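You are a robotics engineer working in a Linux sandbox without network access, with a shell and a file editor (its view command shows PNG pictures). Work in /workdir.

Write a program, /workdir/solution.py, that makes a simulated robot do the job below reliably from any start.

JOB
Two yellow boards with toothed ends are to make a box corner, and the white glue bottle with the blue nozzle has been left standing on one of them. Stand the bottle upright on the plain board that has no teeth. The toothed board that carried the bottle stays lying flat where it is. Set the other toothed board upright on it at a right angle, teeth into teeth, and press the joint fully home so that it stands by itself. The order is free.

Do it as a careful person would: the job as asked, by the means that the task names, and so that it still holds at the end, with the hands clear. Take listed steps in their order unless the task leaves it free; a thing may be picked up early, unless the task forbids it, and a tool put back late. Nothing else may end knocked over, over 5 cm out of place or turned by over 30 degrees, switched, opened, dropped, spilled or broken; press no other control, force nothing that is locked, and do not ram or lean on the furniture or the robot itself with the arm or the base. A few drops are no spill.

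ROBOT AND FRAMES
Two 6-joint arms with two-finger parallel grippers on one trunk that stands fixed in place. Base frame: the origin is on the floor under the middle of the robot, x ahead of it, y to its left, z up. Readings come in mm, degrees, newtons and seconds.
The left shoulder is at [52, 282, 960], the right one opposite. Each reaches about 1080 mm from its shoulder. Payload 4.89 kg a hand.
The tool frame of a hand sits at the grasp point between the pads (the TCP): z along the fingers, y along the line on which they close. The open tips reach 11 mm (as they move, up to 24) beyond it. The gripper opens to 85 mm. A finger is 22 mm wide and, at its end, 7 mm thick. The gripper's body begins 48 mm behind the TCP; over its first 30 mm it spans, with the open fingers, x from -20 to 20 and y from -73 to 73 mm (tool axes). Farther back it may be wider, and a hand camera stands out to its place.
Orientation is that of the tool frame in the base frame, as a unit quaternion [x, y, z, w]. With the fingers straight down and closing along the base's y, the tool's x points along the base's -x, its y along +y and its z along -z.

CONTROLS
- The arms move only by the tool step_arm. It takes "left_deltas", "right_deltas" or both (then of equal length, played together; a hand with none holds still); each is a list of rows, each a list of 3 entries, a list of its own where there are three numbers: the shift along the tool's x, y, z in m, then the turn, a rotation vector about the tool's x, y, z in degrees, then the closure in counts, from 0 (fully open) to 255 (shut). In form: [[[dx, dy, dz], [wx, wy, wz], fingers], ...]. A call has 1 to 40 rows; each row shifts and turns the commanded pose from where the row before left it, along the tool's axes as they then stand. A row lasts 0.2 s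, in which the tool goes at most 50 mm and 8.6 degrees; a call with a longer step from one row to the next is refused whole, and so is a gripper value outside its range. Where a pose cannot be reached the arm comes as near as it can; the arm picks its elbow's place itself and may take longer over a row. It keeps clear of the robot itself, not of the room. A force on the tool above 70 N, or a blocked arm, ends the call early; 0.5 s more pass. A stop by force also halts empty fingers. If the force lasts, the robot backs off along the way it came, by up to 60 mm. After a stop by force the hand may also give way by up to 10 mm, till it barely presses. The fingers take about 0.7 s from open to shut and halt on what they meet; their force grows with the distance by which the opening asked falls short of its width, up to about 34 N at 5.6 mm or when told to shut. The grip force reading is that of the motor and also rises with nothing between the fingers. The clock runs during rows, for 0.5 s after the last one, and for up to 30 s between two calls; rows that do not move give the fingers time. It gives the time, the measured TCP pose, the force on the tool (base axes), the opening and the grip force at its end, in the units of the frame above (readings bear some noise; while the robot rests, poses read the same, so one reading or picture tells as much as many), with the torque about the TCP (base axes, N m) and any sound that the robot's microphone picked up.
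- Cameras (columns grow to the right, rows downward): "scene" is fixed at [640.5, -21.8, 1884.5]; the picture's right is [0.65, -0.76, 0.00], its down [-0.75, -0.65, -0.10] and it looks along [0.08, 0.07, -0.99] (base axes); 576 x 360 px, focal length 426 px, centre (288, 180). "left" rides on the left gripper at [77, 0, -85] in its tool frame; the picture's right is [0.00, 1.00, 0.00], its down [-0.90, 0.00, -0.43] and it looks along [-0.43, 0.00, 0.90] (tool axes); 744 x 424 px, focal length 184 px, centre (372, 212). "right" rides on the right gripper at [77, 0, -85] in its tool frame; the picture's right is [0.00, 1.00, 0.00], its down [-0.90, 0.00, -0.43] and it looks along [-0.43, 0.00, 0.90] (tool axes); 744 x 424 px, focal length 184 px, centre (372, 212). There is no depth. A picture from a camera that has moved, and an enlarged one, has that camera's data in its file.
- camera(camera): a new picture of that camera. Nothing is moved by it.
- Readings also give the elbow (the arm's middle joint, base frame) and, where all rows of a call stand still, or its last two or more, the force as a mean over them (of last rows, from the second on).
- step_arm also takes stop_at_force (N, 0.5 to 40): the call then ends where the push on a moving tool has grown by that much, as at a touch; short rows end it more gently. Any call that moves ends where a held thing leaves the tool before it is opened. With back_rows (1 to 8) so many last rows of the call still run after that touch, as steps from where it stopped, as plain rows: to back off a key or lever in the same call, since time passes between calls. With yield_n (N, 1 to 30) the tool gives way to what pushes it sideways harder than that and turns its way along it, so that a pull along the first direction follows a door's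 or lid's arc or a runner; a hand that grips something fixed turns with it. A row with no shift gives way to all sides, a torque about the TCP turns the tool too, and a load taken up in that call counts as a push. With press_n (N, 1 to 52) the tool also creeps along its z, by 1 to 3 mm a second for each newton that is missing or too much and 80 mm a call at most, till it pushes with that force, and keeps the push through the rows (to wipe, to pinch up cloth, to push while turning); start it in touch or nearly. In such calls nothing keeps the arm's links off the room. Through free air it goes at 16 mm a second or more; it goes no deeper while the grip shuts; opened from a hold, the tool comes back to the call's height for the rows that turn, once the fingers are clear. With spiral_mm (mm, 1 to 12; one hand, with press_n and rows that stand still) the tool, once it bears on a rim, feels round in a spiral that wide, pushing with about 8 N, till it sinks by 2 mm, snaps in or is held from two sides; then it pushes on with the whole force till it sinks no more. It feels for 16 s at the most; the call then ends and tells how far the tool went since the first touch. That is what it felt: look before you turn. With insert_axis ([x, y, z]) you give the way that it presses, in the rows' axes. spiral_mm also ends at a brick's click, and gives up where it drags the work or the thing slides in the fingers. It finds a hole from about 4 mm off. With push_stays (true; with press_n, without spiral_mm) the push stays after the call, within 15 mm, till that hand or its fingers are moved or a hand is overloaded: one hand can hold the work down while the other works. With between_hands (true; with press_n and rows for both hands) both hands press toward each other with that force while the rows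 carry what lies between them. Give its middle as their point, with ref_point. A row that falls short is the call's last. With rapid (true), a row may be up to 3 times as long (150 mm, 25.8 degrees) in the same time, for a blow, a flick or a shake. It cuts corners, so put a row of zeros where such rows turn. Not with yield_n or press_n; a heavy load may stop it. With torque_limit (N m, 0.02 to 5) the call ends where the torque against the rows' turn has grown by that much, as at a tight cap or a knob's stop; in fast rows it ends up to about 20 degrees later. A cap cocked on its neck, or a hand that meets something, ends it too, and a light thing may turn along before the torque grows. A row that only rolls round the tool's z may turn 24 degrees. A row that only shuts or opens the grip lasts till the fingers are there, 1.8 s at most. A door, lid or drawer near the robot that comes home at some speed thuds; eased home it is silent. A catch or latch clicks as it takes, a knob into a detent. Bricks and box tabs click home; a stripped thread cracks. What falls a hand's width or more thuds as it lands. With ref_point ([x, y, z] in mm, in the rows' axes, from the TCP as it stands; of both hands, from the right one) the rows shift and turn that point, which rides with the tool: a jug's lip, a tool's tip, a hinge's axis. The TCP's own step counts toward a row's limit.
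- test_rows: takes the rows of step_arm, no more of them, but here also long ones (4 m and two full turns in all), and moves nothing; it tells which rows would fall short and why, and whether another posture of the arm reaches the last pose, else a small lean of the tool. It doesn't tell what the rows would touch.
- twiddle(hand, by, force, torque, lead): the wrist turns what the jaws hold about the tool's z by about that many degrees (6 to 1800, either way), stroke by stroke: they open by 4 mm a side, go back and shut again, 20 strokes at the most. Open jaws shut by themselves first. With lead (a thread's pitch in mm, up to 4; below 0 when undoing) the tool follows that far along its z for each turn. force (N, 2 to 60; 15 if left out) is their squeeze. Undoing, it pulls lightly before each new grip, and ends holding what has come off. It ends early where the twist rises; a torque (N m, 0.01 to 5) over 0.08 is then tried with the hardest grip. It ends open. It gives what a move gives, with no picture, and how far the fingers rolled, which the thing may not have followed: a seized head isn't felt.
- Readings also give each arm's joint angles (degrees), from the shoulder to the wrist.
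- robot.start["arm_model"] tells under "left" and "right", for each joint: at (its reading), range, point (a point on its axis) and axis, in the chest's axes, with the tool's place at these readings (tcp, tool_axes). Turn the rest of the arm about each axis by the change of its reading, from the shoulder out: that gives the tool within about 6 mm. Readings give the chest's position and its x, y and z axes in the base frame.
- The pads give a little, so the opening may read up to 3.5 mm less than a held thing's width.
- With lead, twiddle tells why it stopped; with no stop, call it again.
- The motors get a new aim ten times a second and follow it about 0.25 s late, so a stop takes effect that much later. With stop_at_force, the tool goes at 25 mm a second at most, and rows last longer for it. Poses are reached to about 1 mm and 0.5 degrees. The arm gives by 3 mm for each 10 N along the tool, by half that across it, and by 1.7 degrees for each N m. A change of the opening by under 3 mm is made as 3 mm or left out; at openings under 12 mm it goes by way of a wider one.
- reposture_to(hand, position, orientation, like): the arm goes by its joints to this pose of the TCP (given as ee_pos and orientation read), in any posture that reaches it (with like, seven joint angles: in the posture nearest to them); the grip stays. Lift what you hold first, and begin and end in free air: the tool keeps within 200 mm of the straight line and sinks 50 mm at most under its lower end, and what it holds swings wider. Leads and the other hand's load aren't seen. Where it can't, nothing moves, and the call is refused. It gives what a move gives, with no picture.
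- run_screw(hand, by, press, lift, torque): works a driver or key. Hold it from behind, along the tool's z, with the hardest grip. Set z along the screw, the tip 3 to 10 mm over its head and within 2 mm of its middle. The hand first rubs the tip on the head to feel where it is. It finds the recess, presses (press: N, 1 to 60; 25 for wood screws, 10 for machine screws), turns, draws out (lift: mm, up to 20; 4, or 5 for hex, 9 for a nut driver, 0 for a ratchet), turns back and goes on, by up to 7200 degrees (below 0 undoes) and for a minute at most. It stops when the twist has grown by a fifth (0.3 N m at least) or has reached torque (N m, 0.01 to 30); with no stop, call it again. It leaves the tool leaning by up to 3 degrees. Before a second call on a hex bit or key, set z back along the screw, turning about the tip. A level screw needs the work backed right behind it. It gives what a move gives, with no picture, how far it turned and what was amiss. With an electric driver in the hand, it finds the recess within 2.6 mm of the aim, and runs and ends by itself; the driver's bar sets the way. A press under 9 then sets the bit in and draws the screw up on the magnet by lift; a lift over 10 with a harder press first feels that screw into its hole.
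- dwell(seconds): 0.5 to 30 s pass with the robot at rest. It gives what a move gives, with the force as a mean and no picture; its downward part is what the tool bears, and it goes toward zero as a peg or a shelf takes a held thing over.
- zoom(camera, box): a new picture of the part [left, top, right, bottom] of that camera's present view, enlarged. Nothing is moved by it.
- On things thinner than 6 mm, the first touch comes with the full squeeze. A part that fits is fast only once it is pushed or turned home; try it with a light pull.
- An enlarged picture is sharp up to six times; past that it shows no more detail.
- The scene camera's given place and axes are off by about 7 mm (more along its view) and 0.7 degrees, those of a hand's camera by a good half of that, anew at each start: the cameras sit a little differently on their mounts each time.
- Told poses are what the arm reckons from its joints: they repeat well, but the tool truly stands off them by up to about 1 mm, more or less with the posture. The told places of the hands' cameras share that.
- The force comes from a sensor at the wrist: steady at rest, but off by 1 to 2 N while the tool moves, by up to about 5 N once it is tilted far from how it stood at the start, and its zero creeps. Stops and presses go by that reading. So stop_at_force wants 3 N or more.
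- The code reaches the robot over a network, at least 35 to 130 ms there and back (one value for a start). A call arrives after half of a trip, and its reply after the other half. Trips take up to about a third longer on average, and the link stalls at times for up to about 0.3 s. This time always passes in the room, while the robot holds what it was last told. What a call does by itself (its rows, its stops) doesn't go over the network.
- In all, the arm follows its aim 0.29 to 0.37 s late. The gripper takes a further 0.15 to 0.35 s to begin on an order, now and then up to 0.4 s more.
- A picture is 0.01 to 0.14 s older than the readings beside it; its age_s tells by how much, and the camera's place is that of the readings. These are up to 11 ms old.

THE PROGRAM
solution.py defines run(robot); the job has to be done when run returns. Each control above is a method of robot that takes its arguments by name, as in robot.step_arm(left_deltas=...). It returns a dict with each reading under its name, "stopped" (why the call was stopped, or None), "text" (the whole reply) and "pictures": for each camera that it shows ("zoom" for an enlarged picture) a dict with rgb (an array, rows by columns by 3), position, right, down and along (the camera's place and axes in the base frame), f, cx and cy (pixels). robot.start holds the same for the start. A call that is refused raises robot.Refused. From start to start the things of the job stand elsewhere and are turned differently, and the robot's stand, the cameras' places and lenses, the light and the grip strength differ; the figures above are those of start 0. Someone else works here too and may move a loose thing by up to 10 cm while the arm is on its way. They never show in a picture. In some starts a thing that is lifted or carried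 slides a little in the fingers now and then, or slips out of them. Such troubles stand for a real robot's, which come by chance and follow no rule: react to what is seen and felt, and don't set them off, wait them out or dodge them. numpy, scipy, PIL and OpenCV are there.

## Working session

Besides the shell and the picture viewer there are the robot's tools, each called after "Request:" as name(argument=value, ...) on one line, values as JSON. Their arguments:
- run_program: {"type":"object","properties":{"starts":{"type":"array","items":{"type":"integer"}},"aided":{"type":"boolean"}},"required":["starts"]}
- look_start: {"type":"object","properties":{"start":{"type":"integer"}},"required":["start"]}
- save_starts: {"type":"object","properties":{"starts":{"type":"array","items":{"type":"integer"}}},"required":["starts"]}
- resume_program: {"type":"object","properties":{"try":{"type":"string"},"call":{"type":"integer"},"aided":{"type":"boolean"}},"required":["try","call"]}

Start 0 reads:
time_s: 0.0
left_ee_pos: [497.1, 259.0, 1186.7]
left_orientation: [0.0, 1.0, 0.0, 0.0]
left_ft_force: [0.0, 0.0, 0.0]
left_ft_torque: [0.0, 0.0, 0.0]
left_gripper_width: 85.2
left_grasp_force: 0.1
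left_joint angles: [3.5, -5.9, 0.0, 89.1, 83.3, 90.0, 3.5]
left_elbow: [15.9, 415.9, 1382.9]
right_ee_pos: [527.4, -189.6, 1181.7]
right_orientation: [0.0, 1.0, 0.0, 0.0]
right_ft_force: [0.0, 0.0, 0.0]
right_ft_torque: [0.0, 0.0, 0.0]
right_gripper_width: 85.2
right_grasp_force: 0.1
right_joint angles: [11.3, 1.8, 0.0, 82.5, 84.3, 90.0, 11.4]
right_elbow: [71.8, -410.2, 1385.0]
chest position: [-0.0, -0.0, 960.0]
chest axes: [[1.0, -0.0002, 0.0], [0.0002, 1.0, 0.0], [0.0, 0.0, 1.0]]
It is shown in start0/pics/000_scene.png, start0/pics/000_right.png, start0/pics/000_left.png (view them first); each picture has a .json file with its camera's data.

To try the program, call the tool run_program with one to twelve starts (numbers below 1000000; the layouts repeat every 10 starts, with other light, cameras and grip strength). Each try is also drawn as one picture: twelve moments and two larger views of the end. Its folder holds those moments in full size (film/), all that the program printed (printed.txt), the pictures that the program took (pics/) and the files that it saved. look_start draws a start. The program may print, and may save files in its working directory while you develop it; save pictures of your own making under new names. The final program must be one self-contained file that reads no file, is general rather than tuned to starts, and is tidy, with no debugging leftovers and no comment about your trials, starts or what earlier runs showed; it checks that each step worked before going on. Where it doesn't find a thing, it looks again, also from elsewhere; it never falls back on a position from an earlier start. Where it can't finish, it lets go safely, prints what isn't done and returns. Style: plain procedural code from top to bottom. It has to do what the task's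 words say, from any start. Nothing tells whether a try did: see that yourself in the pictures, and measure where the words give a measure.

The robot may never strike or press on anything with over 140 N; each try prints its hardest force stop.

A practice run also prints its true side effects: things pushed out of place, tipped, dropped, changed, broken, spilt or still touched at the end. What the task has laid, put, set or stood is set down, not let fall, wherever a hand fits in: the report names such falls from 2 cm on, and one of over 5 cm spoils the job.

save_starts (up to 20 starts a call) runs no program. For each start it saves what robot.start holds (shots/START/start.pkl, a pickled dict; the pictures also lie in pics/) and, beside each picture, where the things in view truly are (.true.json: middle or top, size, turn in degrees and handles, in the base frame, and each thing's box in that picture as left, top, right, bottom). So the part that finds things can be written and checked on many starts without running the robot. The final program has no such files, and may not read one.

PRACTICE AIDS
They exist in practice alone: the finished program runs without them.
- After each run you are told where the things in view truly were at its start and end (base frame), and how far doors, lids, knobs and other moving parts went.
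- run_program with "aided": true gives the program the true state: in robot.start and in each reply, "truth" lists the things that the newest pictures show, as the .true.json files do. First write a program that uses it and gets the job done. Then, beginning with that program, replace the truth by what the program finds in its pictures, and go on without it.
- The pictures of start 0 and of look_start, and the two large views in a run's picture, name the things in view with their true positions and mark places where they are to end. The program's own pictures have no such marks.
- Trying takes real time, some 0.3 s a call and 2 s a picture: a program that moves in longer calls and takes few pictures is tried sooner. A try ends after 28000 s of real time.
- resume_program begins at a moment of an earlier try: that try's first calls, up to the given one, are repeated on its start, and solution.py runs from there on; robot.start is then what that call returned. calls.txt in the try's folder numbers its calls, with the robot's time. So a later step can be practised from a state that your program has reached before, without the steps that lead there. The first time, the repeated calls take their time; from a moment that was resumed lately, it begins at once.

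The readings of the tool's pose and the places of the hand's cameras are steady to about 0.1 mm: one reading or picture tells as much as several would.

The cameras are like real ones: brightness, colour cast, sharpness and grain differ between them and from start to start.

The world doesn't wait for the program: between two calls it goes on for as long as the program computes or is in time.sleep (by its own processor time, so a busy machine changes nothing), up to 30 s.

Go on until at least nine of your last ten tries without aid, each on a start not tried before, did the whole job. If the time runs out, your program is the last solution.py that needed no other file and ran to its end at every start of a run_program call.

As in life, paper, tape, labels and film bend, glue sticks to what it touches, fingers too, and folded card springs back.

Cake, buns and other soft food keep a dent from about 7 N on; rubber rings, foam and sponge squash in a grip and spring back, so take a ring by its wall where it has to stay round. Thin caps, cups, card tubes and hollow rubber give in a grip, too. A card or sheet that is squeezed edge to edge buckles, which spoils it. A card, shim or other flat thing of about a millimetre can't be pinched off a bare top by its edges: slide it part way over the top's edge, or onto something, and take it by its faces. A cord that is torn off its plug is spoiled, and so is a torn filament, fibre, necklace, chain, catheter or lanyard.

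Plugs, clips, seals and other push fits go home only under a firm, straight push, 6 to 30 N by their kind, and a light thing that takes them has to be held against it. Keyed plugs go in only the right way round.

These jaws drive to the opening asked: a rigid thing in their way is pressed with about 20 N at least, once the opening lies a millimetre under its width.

```bash
cd /workdir; ls -laR . | head -50; cat start0/pics/*.json; nproc; free -g; python3 -c "import cv2, scipy, numpy, sys; print(cv2.__version__, scipy.__version__, numpy.__version__, sys.version)"
```

```text
.:
total 16
drwxr-xr-x  4 agent agent 4096 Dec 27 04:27 .
drwxr-xr-x 22 root  root  4096 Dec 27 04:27 ..
drwxr-xr-x  2 agent agent 4096 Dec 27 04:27 pics
drwxr-xr-x  3 agent agent 4096 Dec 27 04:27 start0

./pics:
total 8
drwxr-xr-x 2 agent agent 4096 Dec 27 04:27 .
drwxr-xr-x 4 agent agent 4096 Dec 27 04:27 ..

./start0:
total 12
drwxr-xr-x 3 agent agent 4096 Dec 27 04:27 .
drwxr-xr-x 4 agent agent 4096 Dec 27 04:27 ..
drwxr-xr-x 2 agent agent 4096 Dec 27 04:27 pics

./start0/pics:
total 1156
drwxr-xr-x 2 agent agent   4096 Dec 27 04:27 .
drwxr-xr-x 3 agent agent   4096 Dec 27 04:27 ..
-rw-r--r-- 1 agent agent    194 Jan  1  1970 000_left.json
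-rw-r--r-- 1 agent agent 436026 Jan  1  1970 000_left.png
-rw-r--r-- 1 agent agent    193 Jan  1  1970 000_right.json
-rw-r--r-- 1 agent agent 367984 Jan  1  1970 000_right.png
-rw-r--r-- 1 agent agent    196 Jan  1  1970 000_scene.json
-rw-r--r-- 1 agent agent 356215 Jan  1  1970 000_scene.png
{"position": [420.3, 260.2, 1271.5], "right": [0.0007, 1.0, -0.0007], "down": [0.9027, -0.0003, 0.4304], "along": [0.4304, -0.001, -0.9027], "f": 184.3, "cx": 372.0, "cy": 212.0, "age_s": 0.039}{"position": [449.7, -190.6, 1265.4], "right": [0.0009, 1.0, -0.0006], "down": [0.903, -0.0006, 0.4297], "along": [0.4297, -0.001, -0.903], "f": 184.3, "cx": 372.0, "cy": 212.0, "age_s": 0.024}{"position": [640.5, -21.8, 1884.5], "right": [0.6544, -0.7561, 0.0], "down": [-0.7521, -0.6509, -0.1033], "along": [0.0781, 0.0676, -0.9947], "f": 425.5, "cx": 288.0, "cy": 180.0, "age_s": 0.023}2
               total        used        free      shared  buff/cache   available
Mem:               3           0           3           0           0           3
Swap:              0           0           0
4.12.0 1.16.1 2.3.5 3.13.15 (main, Aug  5 2026, 12:25:43) [GCC 15.3.0]
```

View /workdir/start0/pics/000_scene.png

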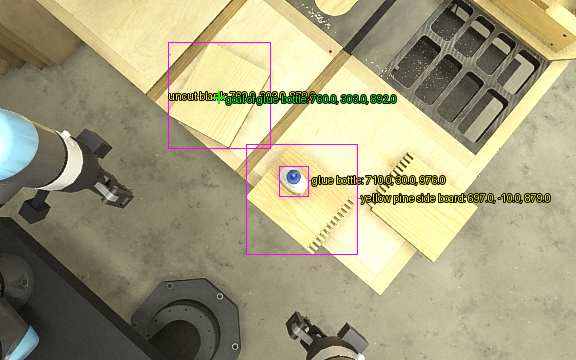

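View /workdir/start0/pics/000_right.png

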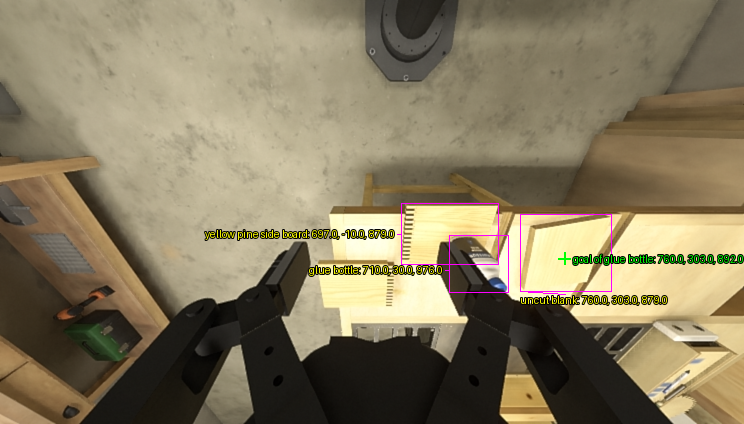

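View /workdir/start0/pics/000_left.png

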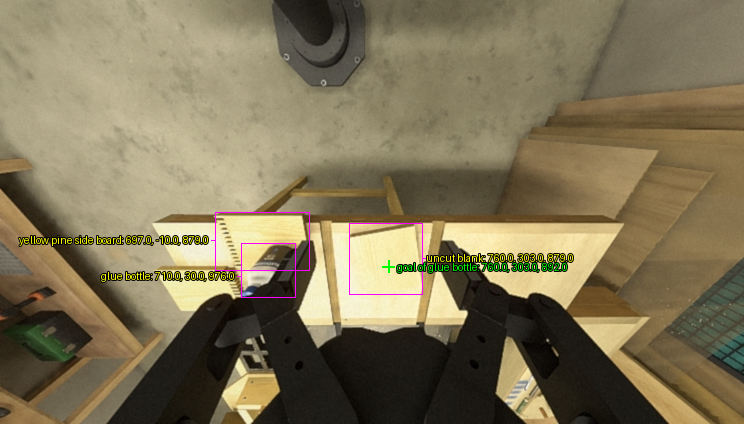

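Request:
save_starts(starts=[0,1,2,3,4,5,6,7,8,9,10,11,12,13,14,15,16,17,18,19])

```text
shots/0: start.pkl, pics/000_scene.true.json, pics/000_right.true.json, pics/000_left.true.json
shots/1: start.pkl, pics/000_scene.true.json, pics/000_right.true.json, pics/000_left.true.json
shots/2: start.pkl, pics/000_scene.true.json, pics/000_right.true.json, pics/000_left.true.json
shots/3: start.pkl, pics/000_scene.true.json, pics/000_right.true.json, pics/000_left.true.json
shots/4: start.pkl, pics/000_scene.true.json, pics/000_right.true.json, pics/000_left.true.json
shots/5: start.pkl, pics/000_scene.true.json, pics/000_right.true.json, pics/000_left.true.json
shots/6: start.pkl, pics/000_scene.true.json, pics/000_right.true.json, pics/000_left.true.json
shots/7: start.pkl, pics/000_scene.true.json, pics/000_right.true.json, pics/000_left.true.json
shots/8: start.pkl, pics/000_scene.true.json, pics/000_right.true.json, pics/000_left.true.json
shots/9: start.pkl, pics/000_scene.true.json, pics/000_right.true.json, pics/000_left.true.json
shots/10: start.pkl, pics/000_scene.true.json, pics/000_right.true.json, pics/000_left.true.json
shots/11: start.pkl, pics/000_scene.true.json, pics/000_right.true.json, pics/000_left.true.json
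shots/12: start.pkl, pics/000_scene.true.json, pics/000_right.true.json, pics/000_left.true.json
shots/13: start.pkl, pics/000_scene.true.json, pics/000_right.true.json, pics/000_left.true.json
shots/14: start.pkl, pics/000_scene.true.json, pics/000_right.true.json, pics/000_left.true.json
shots/15: start.pkl, pics/000_scene.true.json, pics/000_right.true.json, pics/000_left.true.json
shots/16: start.pkl, pics/000_scene.true.json, pics/000_right.true.json, pics/000_left.true.json
shots/17: start.pkl, pics/000_scene.true.json, pics/000_right.true.json, pics/000_left.true.json
shots/18: start.pkl, pics/000_scene.true.json, pics/000_right.true.json, pics/000_left.true.json
shots/19: start.pkl, pics/000_scene.true.json, pics/000_right.true.json, pics/000_left.true.json
```

```bash
cd /workdir; ls -R shots/0; cat shots/0/pics/000_scene.true.json; echo; python3 -c "
import pickle
s=pickle.load(open('shots/0/start.pkl','rb'))
for k,v in s.items():
    if k=='pictures':
        for c,p in v.items(): print(c,{a:(b if a!='rgb' else b.shape) for a,b in p.items()})
    else: print(k,':',v)
"
```

```text
shots/0:
pics
start.pkl

shots/0/pics:
000_left.json
000_left.png
000_left.true.json
000_right.json
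000_right.png
000_right.true.json
000_scene.json
000_scene.png
000_scene.true.json
{"time_s": 0.0, "things": [{"name": "glue bottle", "centre": [710.0, 30.0, 976.0], "size": [66.0, 42.0, 175.0], "yaw": -90.0, "tilt": 0, "foot_top_z": [889.0, 1064.0], "box": [279, 166, 308, 196]}, {"name": "uncut blank", "centre": [760.0, 303.0, 879.0], "size": [205.0, 165.0, 19.0], "yaw": 12.0, "tilt": 0, "foot_top_z": [870.0, 889.0], "box": [168, 42, 270, 148]}, {"name": "yellow pine side board", "centre": [697.0, -10.0, 879.0], "size": [205.0, 165.0, 19.0], "yaw": -90.0, "tilt": 0, "foot_top_z": [870.0, 889.0], "box": [246, 144, 357, 254]}]}
stopped : None
text : time_s: 0.0
left_ee_pos: [497.1, 259.0, 1186.7]
left_orientation: [0.0, 1.0, 0.0, 0.0]
left_ft_force: [0.0, 0.0, 0.0]
left_ft_torque: [0.0, 0.0, 0.0]
left_gripper_width: 85.2
left_grasp_force: 0.1
left_joint angles: [3.5, -5.9, 0.0, 89.1, 83.3, 90.0, 3.5]
left_elbow: [15.9, 415.9, 1382.9]
right_ee_pos: [527.4, -189.6, 1181.7]
right_orientation: [0.0, 1.0, 0.0, 0.0]
right_ft_force: [0.0, 0.0, 0.0]
right_ft_torque: [0.0, 0.0, 0.0]
right_gripper_width: 85.2
right_grasp_force: 0.1
right_joint angles: [11.3, 1.8, 0.0, 82.5, 84.3, 90.0, 11.4]
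right_elbow: [71.8, -410.2, 1385.0]
chest position: [-0.0, -0.0, 960.0]
chest axes: [[1.0, -0.0002, 0.0], [0.0002, 1.0, 0.0], [0.0, 0.0, 1.0]]
time_s : 0.0
left_ee_pos : [497.1, 259.0, 1186.7]
left_orientation : [0.0, 1.0, 0.0, 0.0]
left_ft_force : [0.0, 0.0, 0.0]
left_ft_torque : [0.0, 0.0, 0.0]
left_gripper_width : 85.2
left_grasp_force : 0.1
left_joint angles : [3.5, -5.9, 0.0, 89.1, 83.3, 90.0, 3.5]
left_elbow : [15.9, 415.9, 1382.9]
right_ee_pos : [527.4, -189.6, 1181.7]
right_orientation : [0.0, 1.0, 0.0, 0.0]
right_ft_force : [0.0, 0.0, 0.0]
right_ft_torque : [0.0, 0.0, 0.0]
right_gripper_width : 85.2
right_grasp_force : 0.1
right_joint angles : [11.3, 1.8, 0.0, 82.5, 84.3, 90.0, 11.4]
right_elbow : [71.8, -410.2, 1385.0]
chest position : [-0.0, -0.0, 960.0]
chest axes : [[1.0, -0.0002, 0.0], [0.0002, 1.0, 0.0], [0.0, 0.0, 1.0]]
scene {'position': array([ 640.5,  -21.8, 1884.5]), 'right': array([ 0.6544, -0.7561,  0.    ]), 'down': array([-0.7521, -0.6509, -0.1033]), 'along': array([ 0.0781,  0.0676, -0.9947]), 'f': 425.5, 'cx': 288.0, 'cy': 180.0, 'age_s': 0.023, 'rgb': (360, 576, 3)}
right {'position': array([ 449.7, -190.6, 1265.4]), 'right': array([ 9.e-04,  1.e+00, -6.e-04]), 'down': array([ 9.030e-01, -6.000e-04,  4.297e-01]), 'along': array([ 0.4297, -0.001 , -0.903 ]), 'f': 184.3, 'cx': 372.0, 'cy': 212.0, 'age_s': 0.024, 'rgb': (424, 744, 3)}
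left {'position': array([ 420.3,  260.2, 1271.5]), 'right': array([ 7.e-04,  1.e+00, -7.e-04]), 'down': array([ 9.027e-01, -3.000e-04,  4.304e-01]), 'along': array([ 0.4304, -0.001 , -0.9027]), 'f': 184.3, 'cx': 372.0, 'cy': 212.0, 'age_s': 0.039, 'rgb': (424, 744, 3)}
arm_model : {'left': {'at': [3.47, -5.86, 0.0, 89.13, 83.29, 89.99, 3.45], 'range': [[-170.0, 170.0], [-95.0, 112.0], [0.0, 0.0], [2.0, 164.0], [-66.0, 273.0], [-170.0, 170.0], [-175.0, 175.0]], 'point': [[60.0, 420.0, 0.0], [51.6, 282.3, 0.0], [51.6, 282.3, 0.0], [16.2, 415.6, 422.8], [404.8, 392.1, 468.7], [397.1, 265.3, 468.7], [497.0, 259.2, 368.7]], 'axis': [[0.0, 0.0, -1.0], [0.0606, 0.9982, 0.0], [0.0, 0.0, 0.0], [0.0606, 0.9982, 0.0], [-0.0606, -0.9982, 0.0], [0.9982, -0.0606, 0.0003], [-0.0003, 0.0001, 1.0]], 'slides': [False, False, False, False, False, False, False], 'tcp': [497.0, 259.2, 226.7], 'tool_axes': [[-1.0, 0.0004, -0.0003], [0.0004, 1.0, -0.0001], [0.0003, -0.0001, -1.0]]}, 'right': {'at': [11.33, 1.85, 0.0, 82.45, 84.28, 90.0, 11.35], 'range': [[-170.0, 170.0], [-95.0, 112.0], [0.0, 0.0], [2.0, 164.0], [-66.0, 273.0], [-170.0, 170.0], [-175.0, 175.0]], 'point': [[60.0, -420.0, 0.0], [32.9, -284.7, 0.0], [32.9, -284.7, 0.0], [72.1, -410.4, 424.8], [454.5, -333.8, 463.7], [429.6, -209.3, 463.7], [527.6, -189.6, 363.7]], 'axis': [[0.0, 0.0, 1.0], [-0.1965, 0.9805, 0.0], [0.0, 0.0, 0.0], [-0.1965, 0.9805, 0.0], [0.1965, -0.9805, 0.0], [-0.9805, -0.1965, 0.0003], [-0.0003, -0.0001, -1.0]], 'slides': [False, False, False, False, False, False, False], 'tcp': [527.6, -189.6, 221.6], 'tool_axes': [[-1.0, 0.0003, 0.0003], [0.0003, 1.0, -0.0001], [-0.0003, -0.0001, -1.0]]}}
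```

```bash
cd /workdir; python3 -c "
import pickle, numpy as np, cv2
for part in range(2):
    ims=[]
    for i in range(part*10,part*10+10):
        s=pickle.load(open(f'shots/{i}/start.pkl','rb'))
        im=s['pictures']['scene']['rgb'][:,:,::-1].copy()
        cv2.putText(im,str(i),(5,25),0,1,(0,0,255),2)
        ims.append(im)
    ims+= [ims[0]*0]*2
    cv2.imwrite(f'm{part}.png',np.vstack([np.hstack(ims[k*3:k*3+3]) for k in range(4)]))
"
```

```text
(no output)
```

View /workdir/m0.png

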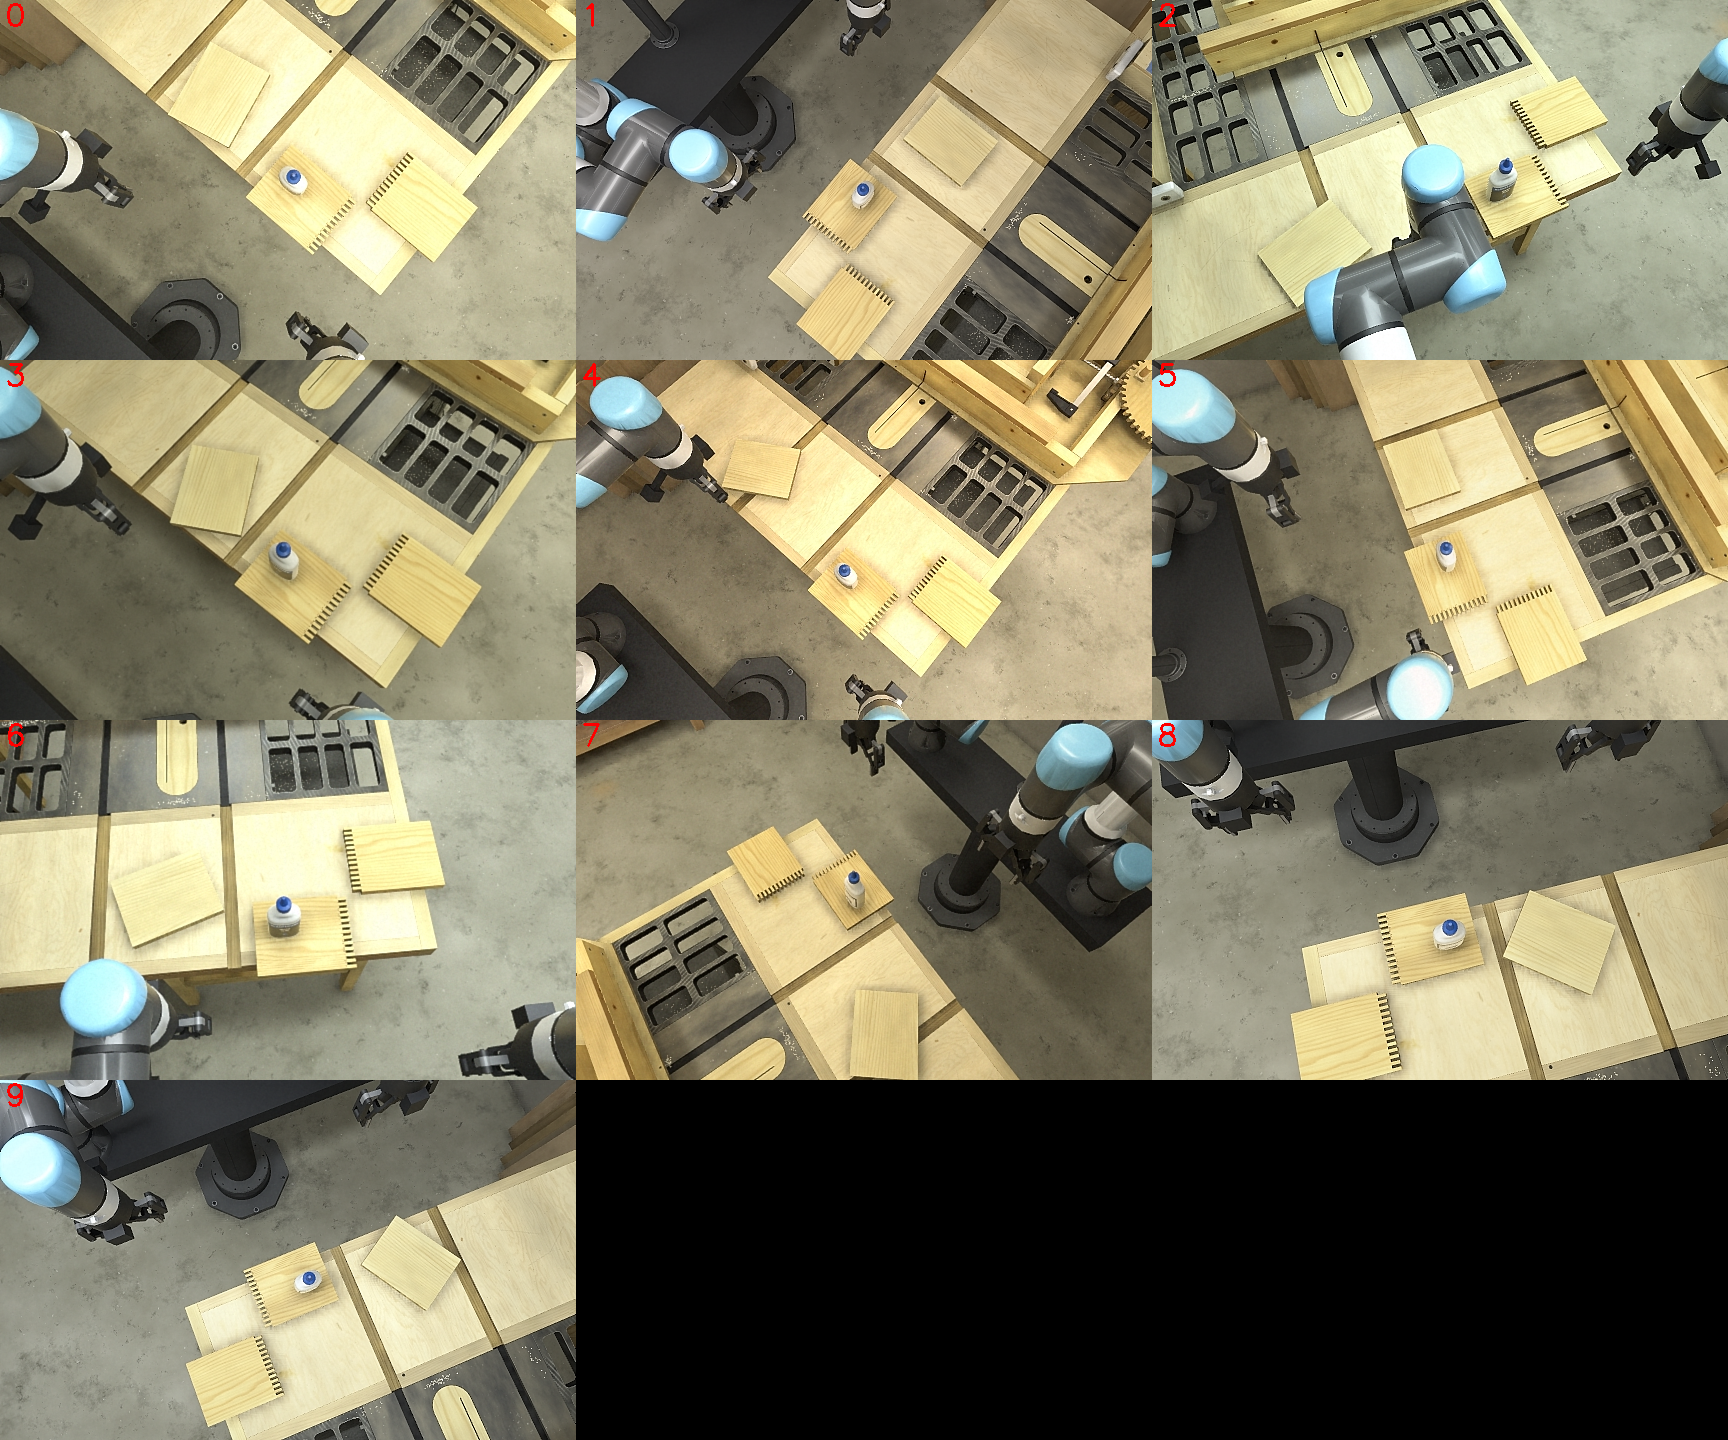

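```bash
cd /workdir; python3 -c "
import pickle, json
for i in range(20):
    s=pickle.load(open(f'shots/{i}/start.pkl','rb'))
    th={}
    for c in ['scene','left','right']:
        for t in json.load(open(f'shots/{i}/pics/000_{c}.true.json'))['things']:
            th[t['name']]=t
    print(i, s['left_ee_pos'], s['right_ee_pos'], s['chest position'], s['pictures']['scene']['position'], s['pictures']['scene']['f'], s['pictures']['left']['f'], s['pictures']['right']['f'], s['left_orientation'])
    for n,t in th.items(): print('    ',n,{k:v for k,v in t.items() if k not in('name','box')})
"
```

```text
0 [497.1, 259.0, 1186.7] [527.4, -189.6, 1181.7] [-0.0, -0.0, 960.0] [ 640.5  -21.8 1884.5] 425.5 184.3 184.3 [0.0, 1.0, 0.0, 0.0]
     glue bottle {'centre': [710.0, 30.0, 976.0], 'size': [66.0, 42.0, 175.0], 'yaw': -90.0, 'tilt': 0, 'foot_top_z': [889.0, 1064.0]}
     uncut blank {'centre': [760.0, 303.0, 879.0], 'size': [205.0, 165.0, 19.0], 'yaw': 12.0, 'tilt': 0, 'foot_top_z': [870.0, 889.0]}
     yellow pine side board {'centre': [697.0, -10.0, 879.0], 'size': [205.0, 165.0, 19.0], 'yaw': -90.0, 'tilt': 0, 'foot_top_z': [870.0, 889.0]}
1 [507.0, 238.2, 1169.7] [526.8, -192.3, 1203.7] [-0.1, 0.1, 960.0] [ 832.5 -166.5 2209.7] 490.9 184.3 184.3 [0.0, 1.0, 0.0, 0.0]
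     glue bottle {'centre': [710.0, -20.0, 976.0], 'size': [66.0, 42.0, 175.0], 'yaw': -90.0, 'tilt': 0, 'foot_top_z': [889.0, 1064.0]}
     uncut blank {'centre': [798.0, 259.0, 879.0], 'size': [205.0, 165.0, 19.0], 'yaw': 178.0, 'tilt': 0, 'foot_top_z': [870.0, 889.0]}
     yellow pine side board {'centre': [697.0, -60.0, 879.0], 'size': [205.0, 165.0, 19.0], 'yaw': -90.0, 'tilt': 0, 'foot_top_z': [870.0, 889.0]}
2 [624.8, 255.8, 1128.1] [612.1, -201.6, 1125.0] [-0.0, 0.0, 959.8] [ 392.2  348.8 1892.1] 455.1 184.3 184.3 [0.0, 1.0, 0.0, 0.0]
     glue bottle {'centre': [760.0, 30.0, 976.0], 'size': [66.0, 42.0, 175.0], 'yaw': -90.0, 'tilt': 0, 'foot_top_z': [889.0, 1064.0]}
     uncut blank {'centre': [809.0, 482.0, 879.0], 'size': [205.0, 165.0, 19.0], 'yaw': -72.0, 'tilt': 0, 'foot_top_z': [870.0, 889.0]}
     yellow pine side board {'centre': [747.0, -10.0, 879.0], 'size': [205.0, 165.0, 19.0], 'yaw': -90.0, 'tilt': 0, 'foot_top_z': [870.0, 889.0]}
     yellow pine end board {'centre': [915.0, -233.0, 879.0], 'size': [19.0, 165.0, 205.0], 'yaw': 90.0, 'tilt': 90, 'foot_top_z': [870.0, 889.0]}
3 [542.3, 257.0, 1205.4] [515.7, -218.8, 1183.4] [-0.1, -0.1, 960.0] [ 521.8 -126.8 1847.4] 448.8 184.3 184.3 [0.0, 1.0, 0.0, 0.0]
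     glue bottle {'centre': [710.0, 30.0, 976.0], 'size': [66.0, 42.0, 175.0], 'yaw': -90.0, 'tilt': 0, 'foot_top_z': [889.0, 1064.0]}
     uncut blank {'centre': [762.0, 277.0, 879.0], 'size': [205.0, 165.0, 19.0], 'yaw': -152.0, 'tilt': 0, 'foot_top_z': [870.0, 889.0]}
     yellow pine side board {'centre': [697.0, -10.0, 879.0], 'size': [205.0, 165.0, 19.0], 'yaw': -90.0, 'tilt': 0, 'foot_top_z': [870.0, 889.0]}
4 [589.8, 305.1, 1176.9] [495.8, -260.3, 1122.0] [0.0, -0.2, 960.0] [ 567.5 -160.  1912.3] 357.3 184.3 184.3 [0.0, 1.0, 0.0, 0.0]
     glue bottle {'centre': [660.0, -20.0, 976.0], 'size': [66.0, 42.0, 175.0], 'yaw': -90.0, 'tilt': 0, 'foot_top_z': [889.0, 1064.0]}
     uncut blank {'centre': [744.0, 406.0, 879.0], 'size': [205.0, 165.0, 19.0], 'yaw': -60.0, 'tilt': 0, 'foot_top_z': [870.0, 889.0]}
     yellow pine side board {'centre': [647.0, -60.0, 879.0], 'size': [205.0, 165.0, 19.0], 'yaw': -90.0, 'tilt': 0, 'foot_top_z': [870.0, 889.0]}
     yellow pine end board {'centre': [815.0, -283.0, 879.0], 'size': [19.0, 165.0, 205.0], 'yaw': 90.0, 'tilt': 90, 'foot_top_z': [870.0, 889.0]}
5 [452.7, 141.8, 1216.1] [583.0, -241.9, 1117.8] [0.1, -0.1, 959.9] [ 629.9 -196.3 1869.7] 368.3 184.3 184.3 [0.0, 1.0, 0.0, 0.0]
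     glue bottle {'centre': [710.0, -20.0, 976.0], 'size': [66.0, 42.0, 175.0], 'yaw': -90.0, 'tilt': 0, 'foot_top_z': [889.0, 1064.0]}
     uncut blank {'centre': [745.0, 256.0, 879.0], 'size': [205.0, 165.0, 19.0], 'yaw': 89.0, 'tilt': 0, 'foot_top_z': [870.0, 889.0]}
     yellow pine side board {'centre': [697.0, -60.0, 879.0], 'size': [205.0, 165.0, 19.0], 'yaw': -90.0, 'tilt': 0, 'foot_top_z': [870.0, 889.0]}
     yellow pine end board {'centre': [865.0, -283.0, 879.0], 'size': [19.0, 165.0, 205.0], 'yaw': 90.0, 'tilt': 90, 'foot_top_z': [870.0, 889.0]}
6 [530.6, 278.8, 1119.0] [439.8, -177.9, 1219.5] [0.1, 0.0, 959.9] [ 412.6  105.7 1876.7] 494.5 184.3 184.3 [0.002, 1.0, -0.001, -0.001]
     glue bottle {'centre': [760.0, 80.0, 976.0], 'size': [66.0, 42.0, 175.0], 'yaw': -90.0, 'tilt': 0, 'foot_top_z': [889.0, 1064.0]}
     uncut blank {'centre': [863.0, 329.0, 879.0], 'size': [205.0, 165.0, 19.0], 'yaw': 109.0, 'tilt': 0, 'foot_top_z': [870.0, 889.0]}
     yellow pine side board {'centre': [747.0, 40.0, 879.0], 'size': [205.0, 165.0, 19.0], 'yaw': -90.0, 'tilt': 0, 'foot_top_z': [870.0, 889.0]}
7 [501.5, 250.2, 1221.1] [527.5, -189.6, 1143.0] [-0.1, 0.1, 960.0] [ 926.5  383.6 1849.3] 353.0 184.3 184.3 [-0.001, 1.0, 0.0, 0.0]
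     glue bottle {'centre': [710.0, 30.0, 976.0], 'size': [66.0, 42.0, 175.0], 'yaw': -90.0, 'tilt': 0, 'foot_top_z': [889.0, 1064.0]}
     uncut blank {'centre': [854.0, 377.0, 879.0], 'size': [205.0, 165.0, 19.0], 'yaw': 51.0, 'tilt': 0, 'foot_top_z': [870.0, 889.0]}
     yellow pine side board {'centre': [697.0, -10.0, 879.0], 'size': [205.0, 165.0, 19.0], 'yaw': -90.0, 'tilt': 0, 'foot_top_z': [870.0, 889.0]}
     yellow pine end board {'centre': [865.0, -233.0, 879.0], 'size': [19.0, 165.0, 205.0], 'yaw': 90.0, 'tilt': 90, 'foot_top_z': [870.0, 889.0]}
8 [573.9, 370.5, 1204.6] [522.7, -202.6, 1150.1] [0.2, 0.2, 960.1] [ 913.7   12.2 1857.3] 438.6 184.3 184.3 [0.0, 1.0, 0.0, 0.0]
     glue bottle {'centre': [760.0, 80.0, 976.0], 'size': [66.0, 42.0, 175.0], 'yaw': -90.0, 'tilt': 0, 'foot_top_z': [889.0, 1064.0]}
     uncut blank {'centre': [822.0, 318.0, 879.0], 'size': [205.0, 165.0, 19.0], 'yaw': 52.0, 'tilt': 0, 'foot_top_z': [870.0, 889.0]}
     yellow pine side board {'centre': [747.0, 40.0, 879.0], 'size': [205.0, 165.0, 19.0], 'yaw': -90.0, 'tilt': 0, 'foot_top_z': [870.0, 889.0]}
9 [489.4, 273.5, 1210.6] [502.6, -248.5, 1177.0] [0.2, -0.1, 960.1] [ 776.5  -43.1 1880.4] 373.6 184.3 184.3 [0.0, 1.0, 0.0, -0.001]
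     glue bottle {'centre': [710.0, 30.0, 976.0], 'size': [66.0, 42.0, 175.0], 'yaw': -90.0, 'tilt': 0, 'foot_top_z': [889.0, 1064.0]}
     uncut blank {'centre': [761.0, 308.0, 879.0], 'size': [205.0, 165.0, 19.0], 'yaw': -148.0, 'tilt': 0, 'foot_top_z': [870.0, 889.0]}
     yellow pine side board {'centre': [697.0, -10.0, 879.0], 'size': [205.0, 165.0, 19.0], 'yaw': -90.0, 'tilt': 0, 'foot_top_z': [870.0, 889.0]}
10 [516.1, 218.7, 1126.6] [537.0, -161.6, 1172.3] [-0.1, 0.1, 959.9] [ 839.8 -151.2 1839.7] 380.3 184.3 184.3 [0.0, 1.0, 0.0, 0.0]
     glue bottle {'centre': [710.0, 30.0, 976.0], 'size': [66.0, 42.0, 175.0], 'yaw': -90.0, 'tilt': 0, 'foot_top_z': [889.0, 1064.0]}
     uncut blank {'centre': [760.0, 303.0, 879.0], 'size': [205.0, 165.0, 19.0], 'yaw': 12.0, 'tilt': 0, 'foot_top_z': [870.0, 889.0]}
     yellow pine side board {'centre': [697.0, -10.0, 879.0], 'size': [205.0, 165.0, 19.0], 'yaw': -90.0, 'tilt': 0, 'foot_top_z': [870.0, 889.0]}
     yellow pine end board {'centre': [865.0, -233.0, 879.0], 'size': [19.0, 165.0, 205.0], 'yaw': 90.0, 'tilt': 90, 'foot_top_z': [870.0, 889.0]}
11 [515.7, 219.4, 1139.3] [526.6, -191.5, 1131.1] [-0.1, -0.1, 960.0] [ 614.8   43.5 1884. ] 439.3 184.3 184.3 [0.0, 1.0, -0.001, 0.001]
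     glue bottle {'centre': [710.0, -20.0, 976.0], 'size': [66.0, 42.0, 175.0], 'yaw': -90.0, 'tilt': 0, 'foot_top_z': [889.0, 1064.0]}
     uncut blank {'centre': [798.0, 259.0, 879.0], 'size': [205.0, 165.0, 19.0], 'yaw': 179.0, 'tilt': 0, 'foot_top_z': [870.0, 889.0]}
     yellow pine side board {'centre': [697.0, -60.0, 879.0], 'size': [205.0, 165.0, 19.0], 'yaw': -90.0, 'tilt': 0, 'foot_top_z': [870.0, 889.0]}
     yellow pine end board {'centre': [865.0, -283.0, 879.0], 'size': [19.0, 165.0, 205.0], 'yaw': 90.0, 'tilt': 90, 'foot_top_z': [870.0, 889.0]}
12 [504.1, 244.6, 1145.5] [538.9, -153.6, 1167.6] [-0.1, -0.1, 959.9] [ 751.4  -20.2 1948.3] 276.5 184.3 184.3 [0.0, 1.0, 0.0, -0.001]
     glue bottle {'centre': [760.0, 30.0, 976.0], 'size': [66.0, 42.0, 175.0], 'yaw': -90.0, 'tilt': 0, 'foot_top_z': [889.0, 1064.0]}
     uncut blank {'centre': [809.0, 482.0, 879.0], 'size': [205.0, 165.0, 19.0], 'yaw': -72.0, 'tilt': 0, 'foot_top_z': [870.0, 889.0]}
     yellow pine side board {'centre': [747.0, -10.0, 879.0], 'size': [205.0, 165.0, 19.0], 'yaw': -90.0, 'tilt': 0, 'foot_top_z': [870.0, 889.0]}
13 [562.5, 259.6, 1182.2] [454.4, -138.1, 1208.6] [0.2, 0.1, 960.1] [ 458.6  -24.2 1852.1] 494.5 184.3 184.3 [0.0, 1.0, 0.0, 0.0]
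     glue bottle {'centre': [710.0, 30.0, 976.0], 'size': [66.0, 42.0, 175.0], 'yaw': -90.0, 'tilt': 0, 'foot_top_z': [889.0, 1064.0]}
     uncut blank {'centre': [762.0, 277.0, 879.0], 'size': [205.0, 165.0, 19.0], 'yaw': -152.0, 'tilt': 0, 'foot_top_z': [870.0, 889.0]}
     yellow pine side board {'centre': [697.0, -10.0, 879.0], 'size': [205.0, 165.0, 19.0], 'yaw': -90.0, 'tilt': 0, 'foot_top_z': [870.0, 889.0]}
14 [518.9, 211.9, 1204.6] [595.6, -254.0, 1155.7] [0.1, 0.1, 960.0] [ 279.7  164.6 1884.3] 494.5 184.3 184.3 [0.0, 1.0, 0.0, 0.0]
     glue bottle {'centre': [660.0, -20.0, 976.0], 'size': [66.0, 42.0, 175.0], 'yaw': -90.0, 'tilt': 0, 'foot_top_z': [889.0, 1064.0]}
     uncut blank {'centre': [744.0, 406.0, 879.0], 'size': [205.0, 165.0, 19.0], 'yaw': -60.0, 'tilt': 0, 'foot_top_z': [870.0, 889.0]}
     yellow pine side board {'centre': [647.0, -60.0, 879.0], 'size': [205.0, 165.0, 19.0], 'yaw': -90.0, 'tilt': 0, 'foot_top_z': [870.0, 889.0]}
     yellow pine end board {'centre': [815.0, -283.0, 879.0], 'size': [19.0, 165.0, 205.0], 'yaw': 90.0, 'tilt': 90, 'foot_top_z': [870.0, 889.0]}
15 [520.4, 208.3, 1183.1] [508.1, -236.5, 1172.7] [0.1, 0.2, 960.0] [ 491.6  164.1 1876. ] 412.3 184.3 184.3 [-0.001, 1.0, 0.0, 0.0]
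     glue bottle {'centre': [710.0, -20.0, 976.0], 'size': [66.0, 42.0, 175.0], 'yaw': -90.0, 'tilt': 0, 'foot_top_z': [889.0, 1064.0]}
     uncut blank {'centre': [745.0, 256.0, 879.0], 'size': [205.0, 165.0, 19.0], 'yaw': 89.0, 'tilt': 0, 'foot_top_z': [870.0, 889.0]}
     yellow pine side board {'centre': [697.0, -60.0, 879.0], 'size': [205.0, 165.0, 19.0], 'yaw': -90.0, 'tilt': 0, 'foot_top_z': [870.0, 889.0]}
16 [526.6, 329.2, 1143.5] [582.2, -255.7, 1150.3] [0.1, 0.2, 959.9] [1023.6  -37.7 1832.8] 438.3 184.3 184.3 [0.0, 1.0, 0.0, 0.0]
     glue bottle {'centre': [760.0, 80.0, 976.0], 'size': [66.0, 42.0, 175.0], 'yaw': -90.0, 'tilt': 0, 'foot_top_z': [889.0, 1064.0]}
     uncut blank {'centre': [863.0, 329.0, 879.0], 'size': [205.0, 165.0, 19.0], 'yaw': 109.0, 'tilt': 0, 'foot_top_z': [870.0, 889.0]}
     yellow pine side board {'centre': [747.0, 40.0, 879.0], 'size': [205.0, 165.0, 19.0], 'yaw': -90.0, 'tilt': 0, 'foot_top_z': [870.0, 889.0]}
     yellow pine end board {'centre': [915.0, -183.0, 879.0], 'size': [19.0, 165.0, 205.0], 'yaw': 90.0, 'tilt': 90, 'foot_top_z': [870.0, 889.0]}
17 [524.2, 197.8, 1136.2] [539.1, -154.1, 1163.2] [0.0, -0.1, 960.0] [ 539.7   77.9 1898.1] 477.3 184.3 184.3 [0.001, 1.0, 0.0, 0.001]
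     glue bottle {'centre': [710.0, 30.0, 976.0], 'size': [66.0, 42.0, 175.0], 'yaw': -90.0, 'tilt': 0, 'foot_top_z': [889.0, 1064.0]}
     uncut blank {'centre': [854.0, 377.0, 879.0], 'size': [205.0, 165.0, 19.0], 'yaw': 51.0, 'tilt': 0, 'foot_top_z': [870.0, 889.0]}
     yellow pine side board {'centre': [697.0, -10.0, 879.0], 'size': [205.0, 165.0, 19.0], 'yaw': -90.0, 'tilt': 0, 'foot_top_z': [870.0, 889.0]}
     yellow pine end board {'centre': [865.0, -233.0, 879.0], 'size': [19.0, 165.0, 205.0], 'yaw': 90.0, 'tilt': 90, 'foot_top_z': [870.0, 889.0]}
18 [513.0, 226.2, 1143.5] [526.4, -193.1, 1150.3] [0.1, 0.1, 959.9] [ 769.2   67.2 1875.2] 371.8 184.3 184.3 [0.0, 1.0, -0.001, 0.001]
     glue bottle {'centre': [760.0, 80.0, 976.0], 'size': [66.0, 42.0, 175.0], 'yaw': -90.0, 'tilt': 0, 'foot_top_z': [889.0, 1064.0]}
     uncut blank {'centre': [822.0, 318.0, 879.0], 'size': [205.0, 165.0, 19.0], 'yaw': 52.0, 'tilt': 0, 'foot_top_z': [870.0, 889.0]}
     yellow pine side board {'centre': [747.0, 40.0, 879.0], 'size': [205.0, 165.0, 19.0], 'yaw': -90.0, 'tilt': 0, 'foot_top_z': [870.0, 889.0]}
19 [488.0, 275.2, 1193.2] [511.8, -227.7, 1128.5] [-0.2, -0.0, 960.2] [ 866.9  -61.3 1860.4] 366.7 184.3 184.3 [0.0, 1.0, -0.001, 0.0]
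     glue bottle {'centre': [710.0, 30.0, 976.0], 'size': [66.0, 42.0, 175.0], 'yaw': -90.0, 'tilt': 0, 'foot_top_z': [889.0, 1064.0]}
     uncut blank {'centre': [761.0, 308.0, 879.0], 'size': [205.0, 165.0, 19.0], 'yaw': -148.0, 'tilt': 0, 'foot_top_z': [870.0, 889.0]}
     yellow pine side board {'centre': [697.0, -10.0, 879.0], 'size': [205.0, 165.0, 19.0], 'yaw': -90.0, 'tilt': 0, 'foot_top_z': [870.0, 889.0]}
     yellow pine end board {'centre': [865.0, -233.0, 879.0], 'size': [19.0, 165.0, 205.0], 'yaw': 90.0, 'tilt': 90, 'foot_top_z': [870.0, 889.0]}
```

View /workdir/m1.png

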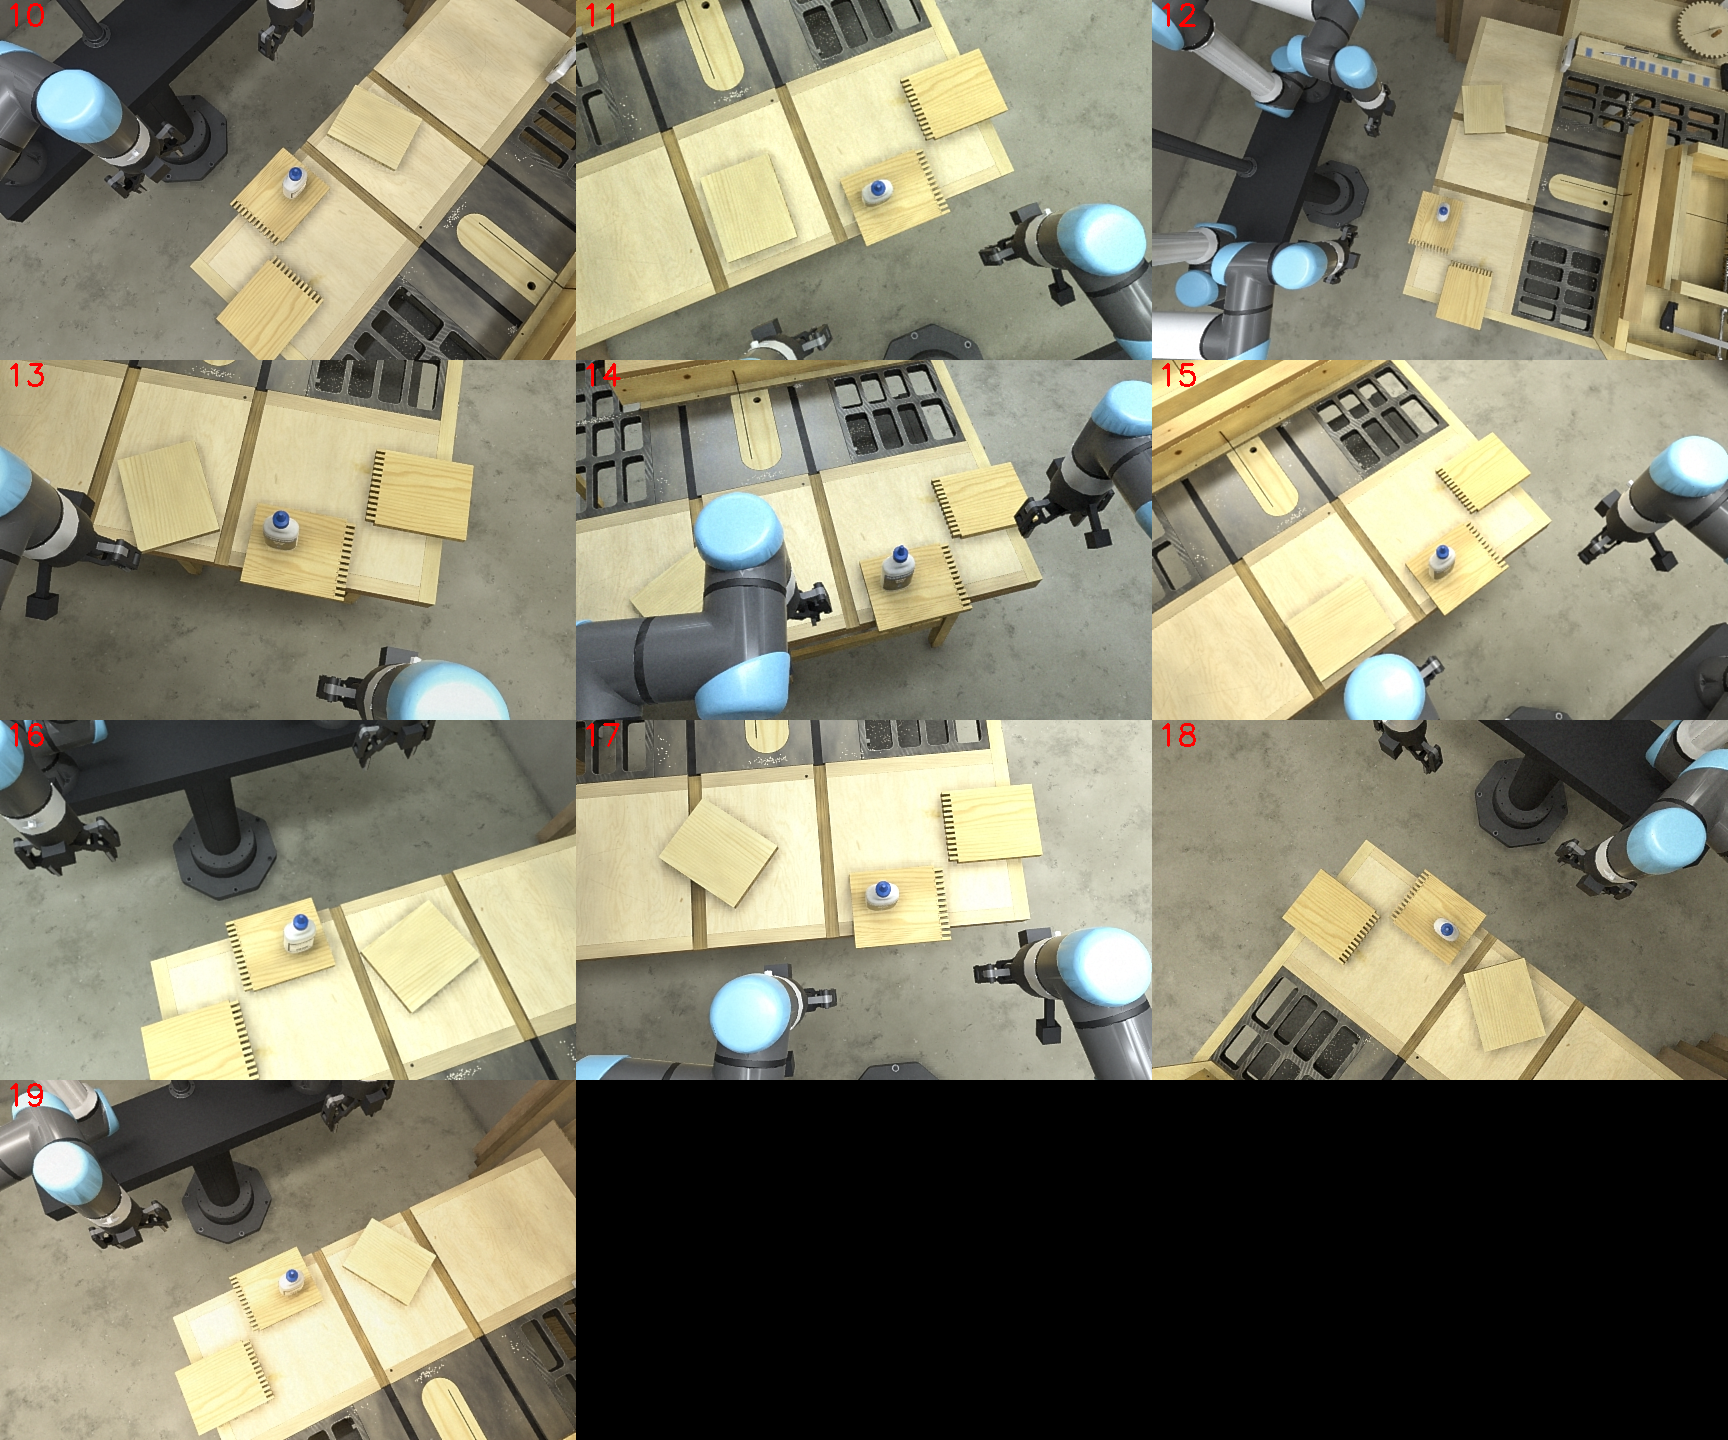

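```bash
mkdir -p /workdir/dev; cd /workdir; cat > dev/base.py <<'EOF'
import numpy as np, cv2, pickle
from scipy.spatial.transform import Rotation as Rot

S = {}
def keep(r):
    S['last'] = r
    return r
def pose(hand):
    r = S['last']
    return np.array(r[hand+'_ee_pos'], float), Rot.from_quat(r[hand+'_orientation']).as_matrix()
def frame(z, x):
    z = np.array(z, float); z /= np.linalg.norm(z)
    x = np.array(x, float); x -= z*(x@z); x /= np.linalg.norm(x)
    return np.column_stack([x, np.cross(z, x), z])
DOWN = frame([0,0,-1],[-1,0,0])
def rows_to(p0, R0, p1, R1, grip, mm=40, deg=8):
    w = Rot.from_matrix(R0.T@R1).as_rotvec()
    n = int(max(1, np.ceil(np.linalg.norm(p1-p0)/mm), np.ceil(np.degrees(np.linalg.norm(w))/deg)))
    rows = []
    for i in range(n):
        R = R0@Rot.from_rotvec(w*i/n).as_matrix()
        rows.append([(R.T@(p1-p0)/n/1000).tolist(), np.degrees(w/n).tolist(), int(grip)])
    return rows
def move(robot, hand, p, R, grip, mm=40, deg=8, **kw):
    p0, R0 = pose(hand)
    rows = rows_to(p0, R0, np.array(p, float), R, grip, mm, deg)
    for k in range(0, len(rows), 40):
        r = keep(robot.step_arm(**{hand+'_deltas': rows[k:k+40]}, **kw))
        if r['stopped']: break
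    p1, R1 = pose(hand)
    print('move', hand, np.round(p,1), '->', p1, 'ang', np.round(np.degrees(Rot.from_matrix(R1.T@R).magnitude()),2), 'F', r[hand+'_ft_force'], 'T', r[hand+'_ft_torque'], 'w', r[hand+'_gripper_width'], r['stopped'], 't', r['time_s'], r[hand+'_joint angles'])
    return r
def save(name, r):
    pickle.dump(r, open(name+'.pkl','wb'))
EOF
cat dev/base.py > solution.py; cat >> solution.py <<'EOF'
def run(robot):
    keep(robot.start)
    print(robot.start.get('truth'))
    print([k for k in dir(robot) if not k.startswith('_')])
    r = robot.zoom(camera='scene', box=[270,120,462,270]); print(r['text']); print(r.keys()); print({k:{a:(b if a!='rgb' else b.shape) for a,b in v.items()} for k,v in r['pictures'].items()})
    r = move(robot,'right',[800,-190,1050],DOWN,0); print(r['text']); print(r.keys()); print(r.get('truth'))
    r = robot.camera(camera='right'); print(r['text'], r.keys())
    r = robot.zoom(camera='right', box=[222,100,522,330]); print({k:{a:(b if a!='rgb' else b.shape) for a,b in v.items()} for k,v in r['pictures'].items()})
    r = move(robot,'right',[760,-130,950],DOWN,0)
    r = robot.camera(camera='right')
    r = robot.zoom(camera='right', box=[310,80,434,150]); print({k:{a:(b if a!='rgb' else b.shape) for a,b in v.items()} for k,v in r['pictures'].items()})
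    r = robot.zoom(camera='right', box=[250,0,494,250]); print({k:{a:(b if a!='rgb' else b.shape) for a,b in v.items()} for k,v in r['pictures'].items()})
    r = move(robot,'right',[760,-300,1100],DOWN,0)
    r = move(robot,'left',[760,200,1150],DOWN,0)
    r = robot.camera(camera='left')
    r = move(robot,'left',[730,30,1150],DOWN,0)
    r = robot.camera(camera='left')
EOF
```

```text
(no output)
```

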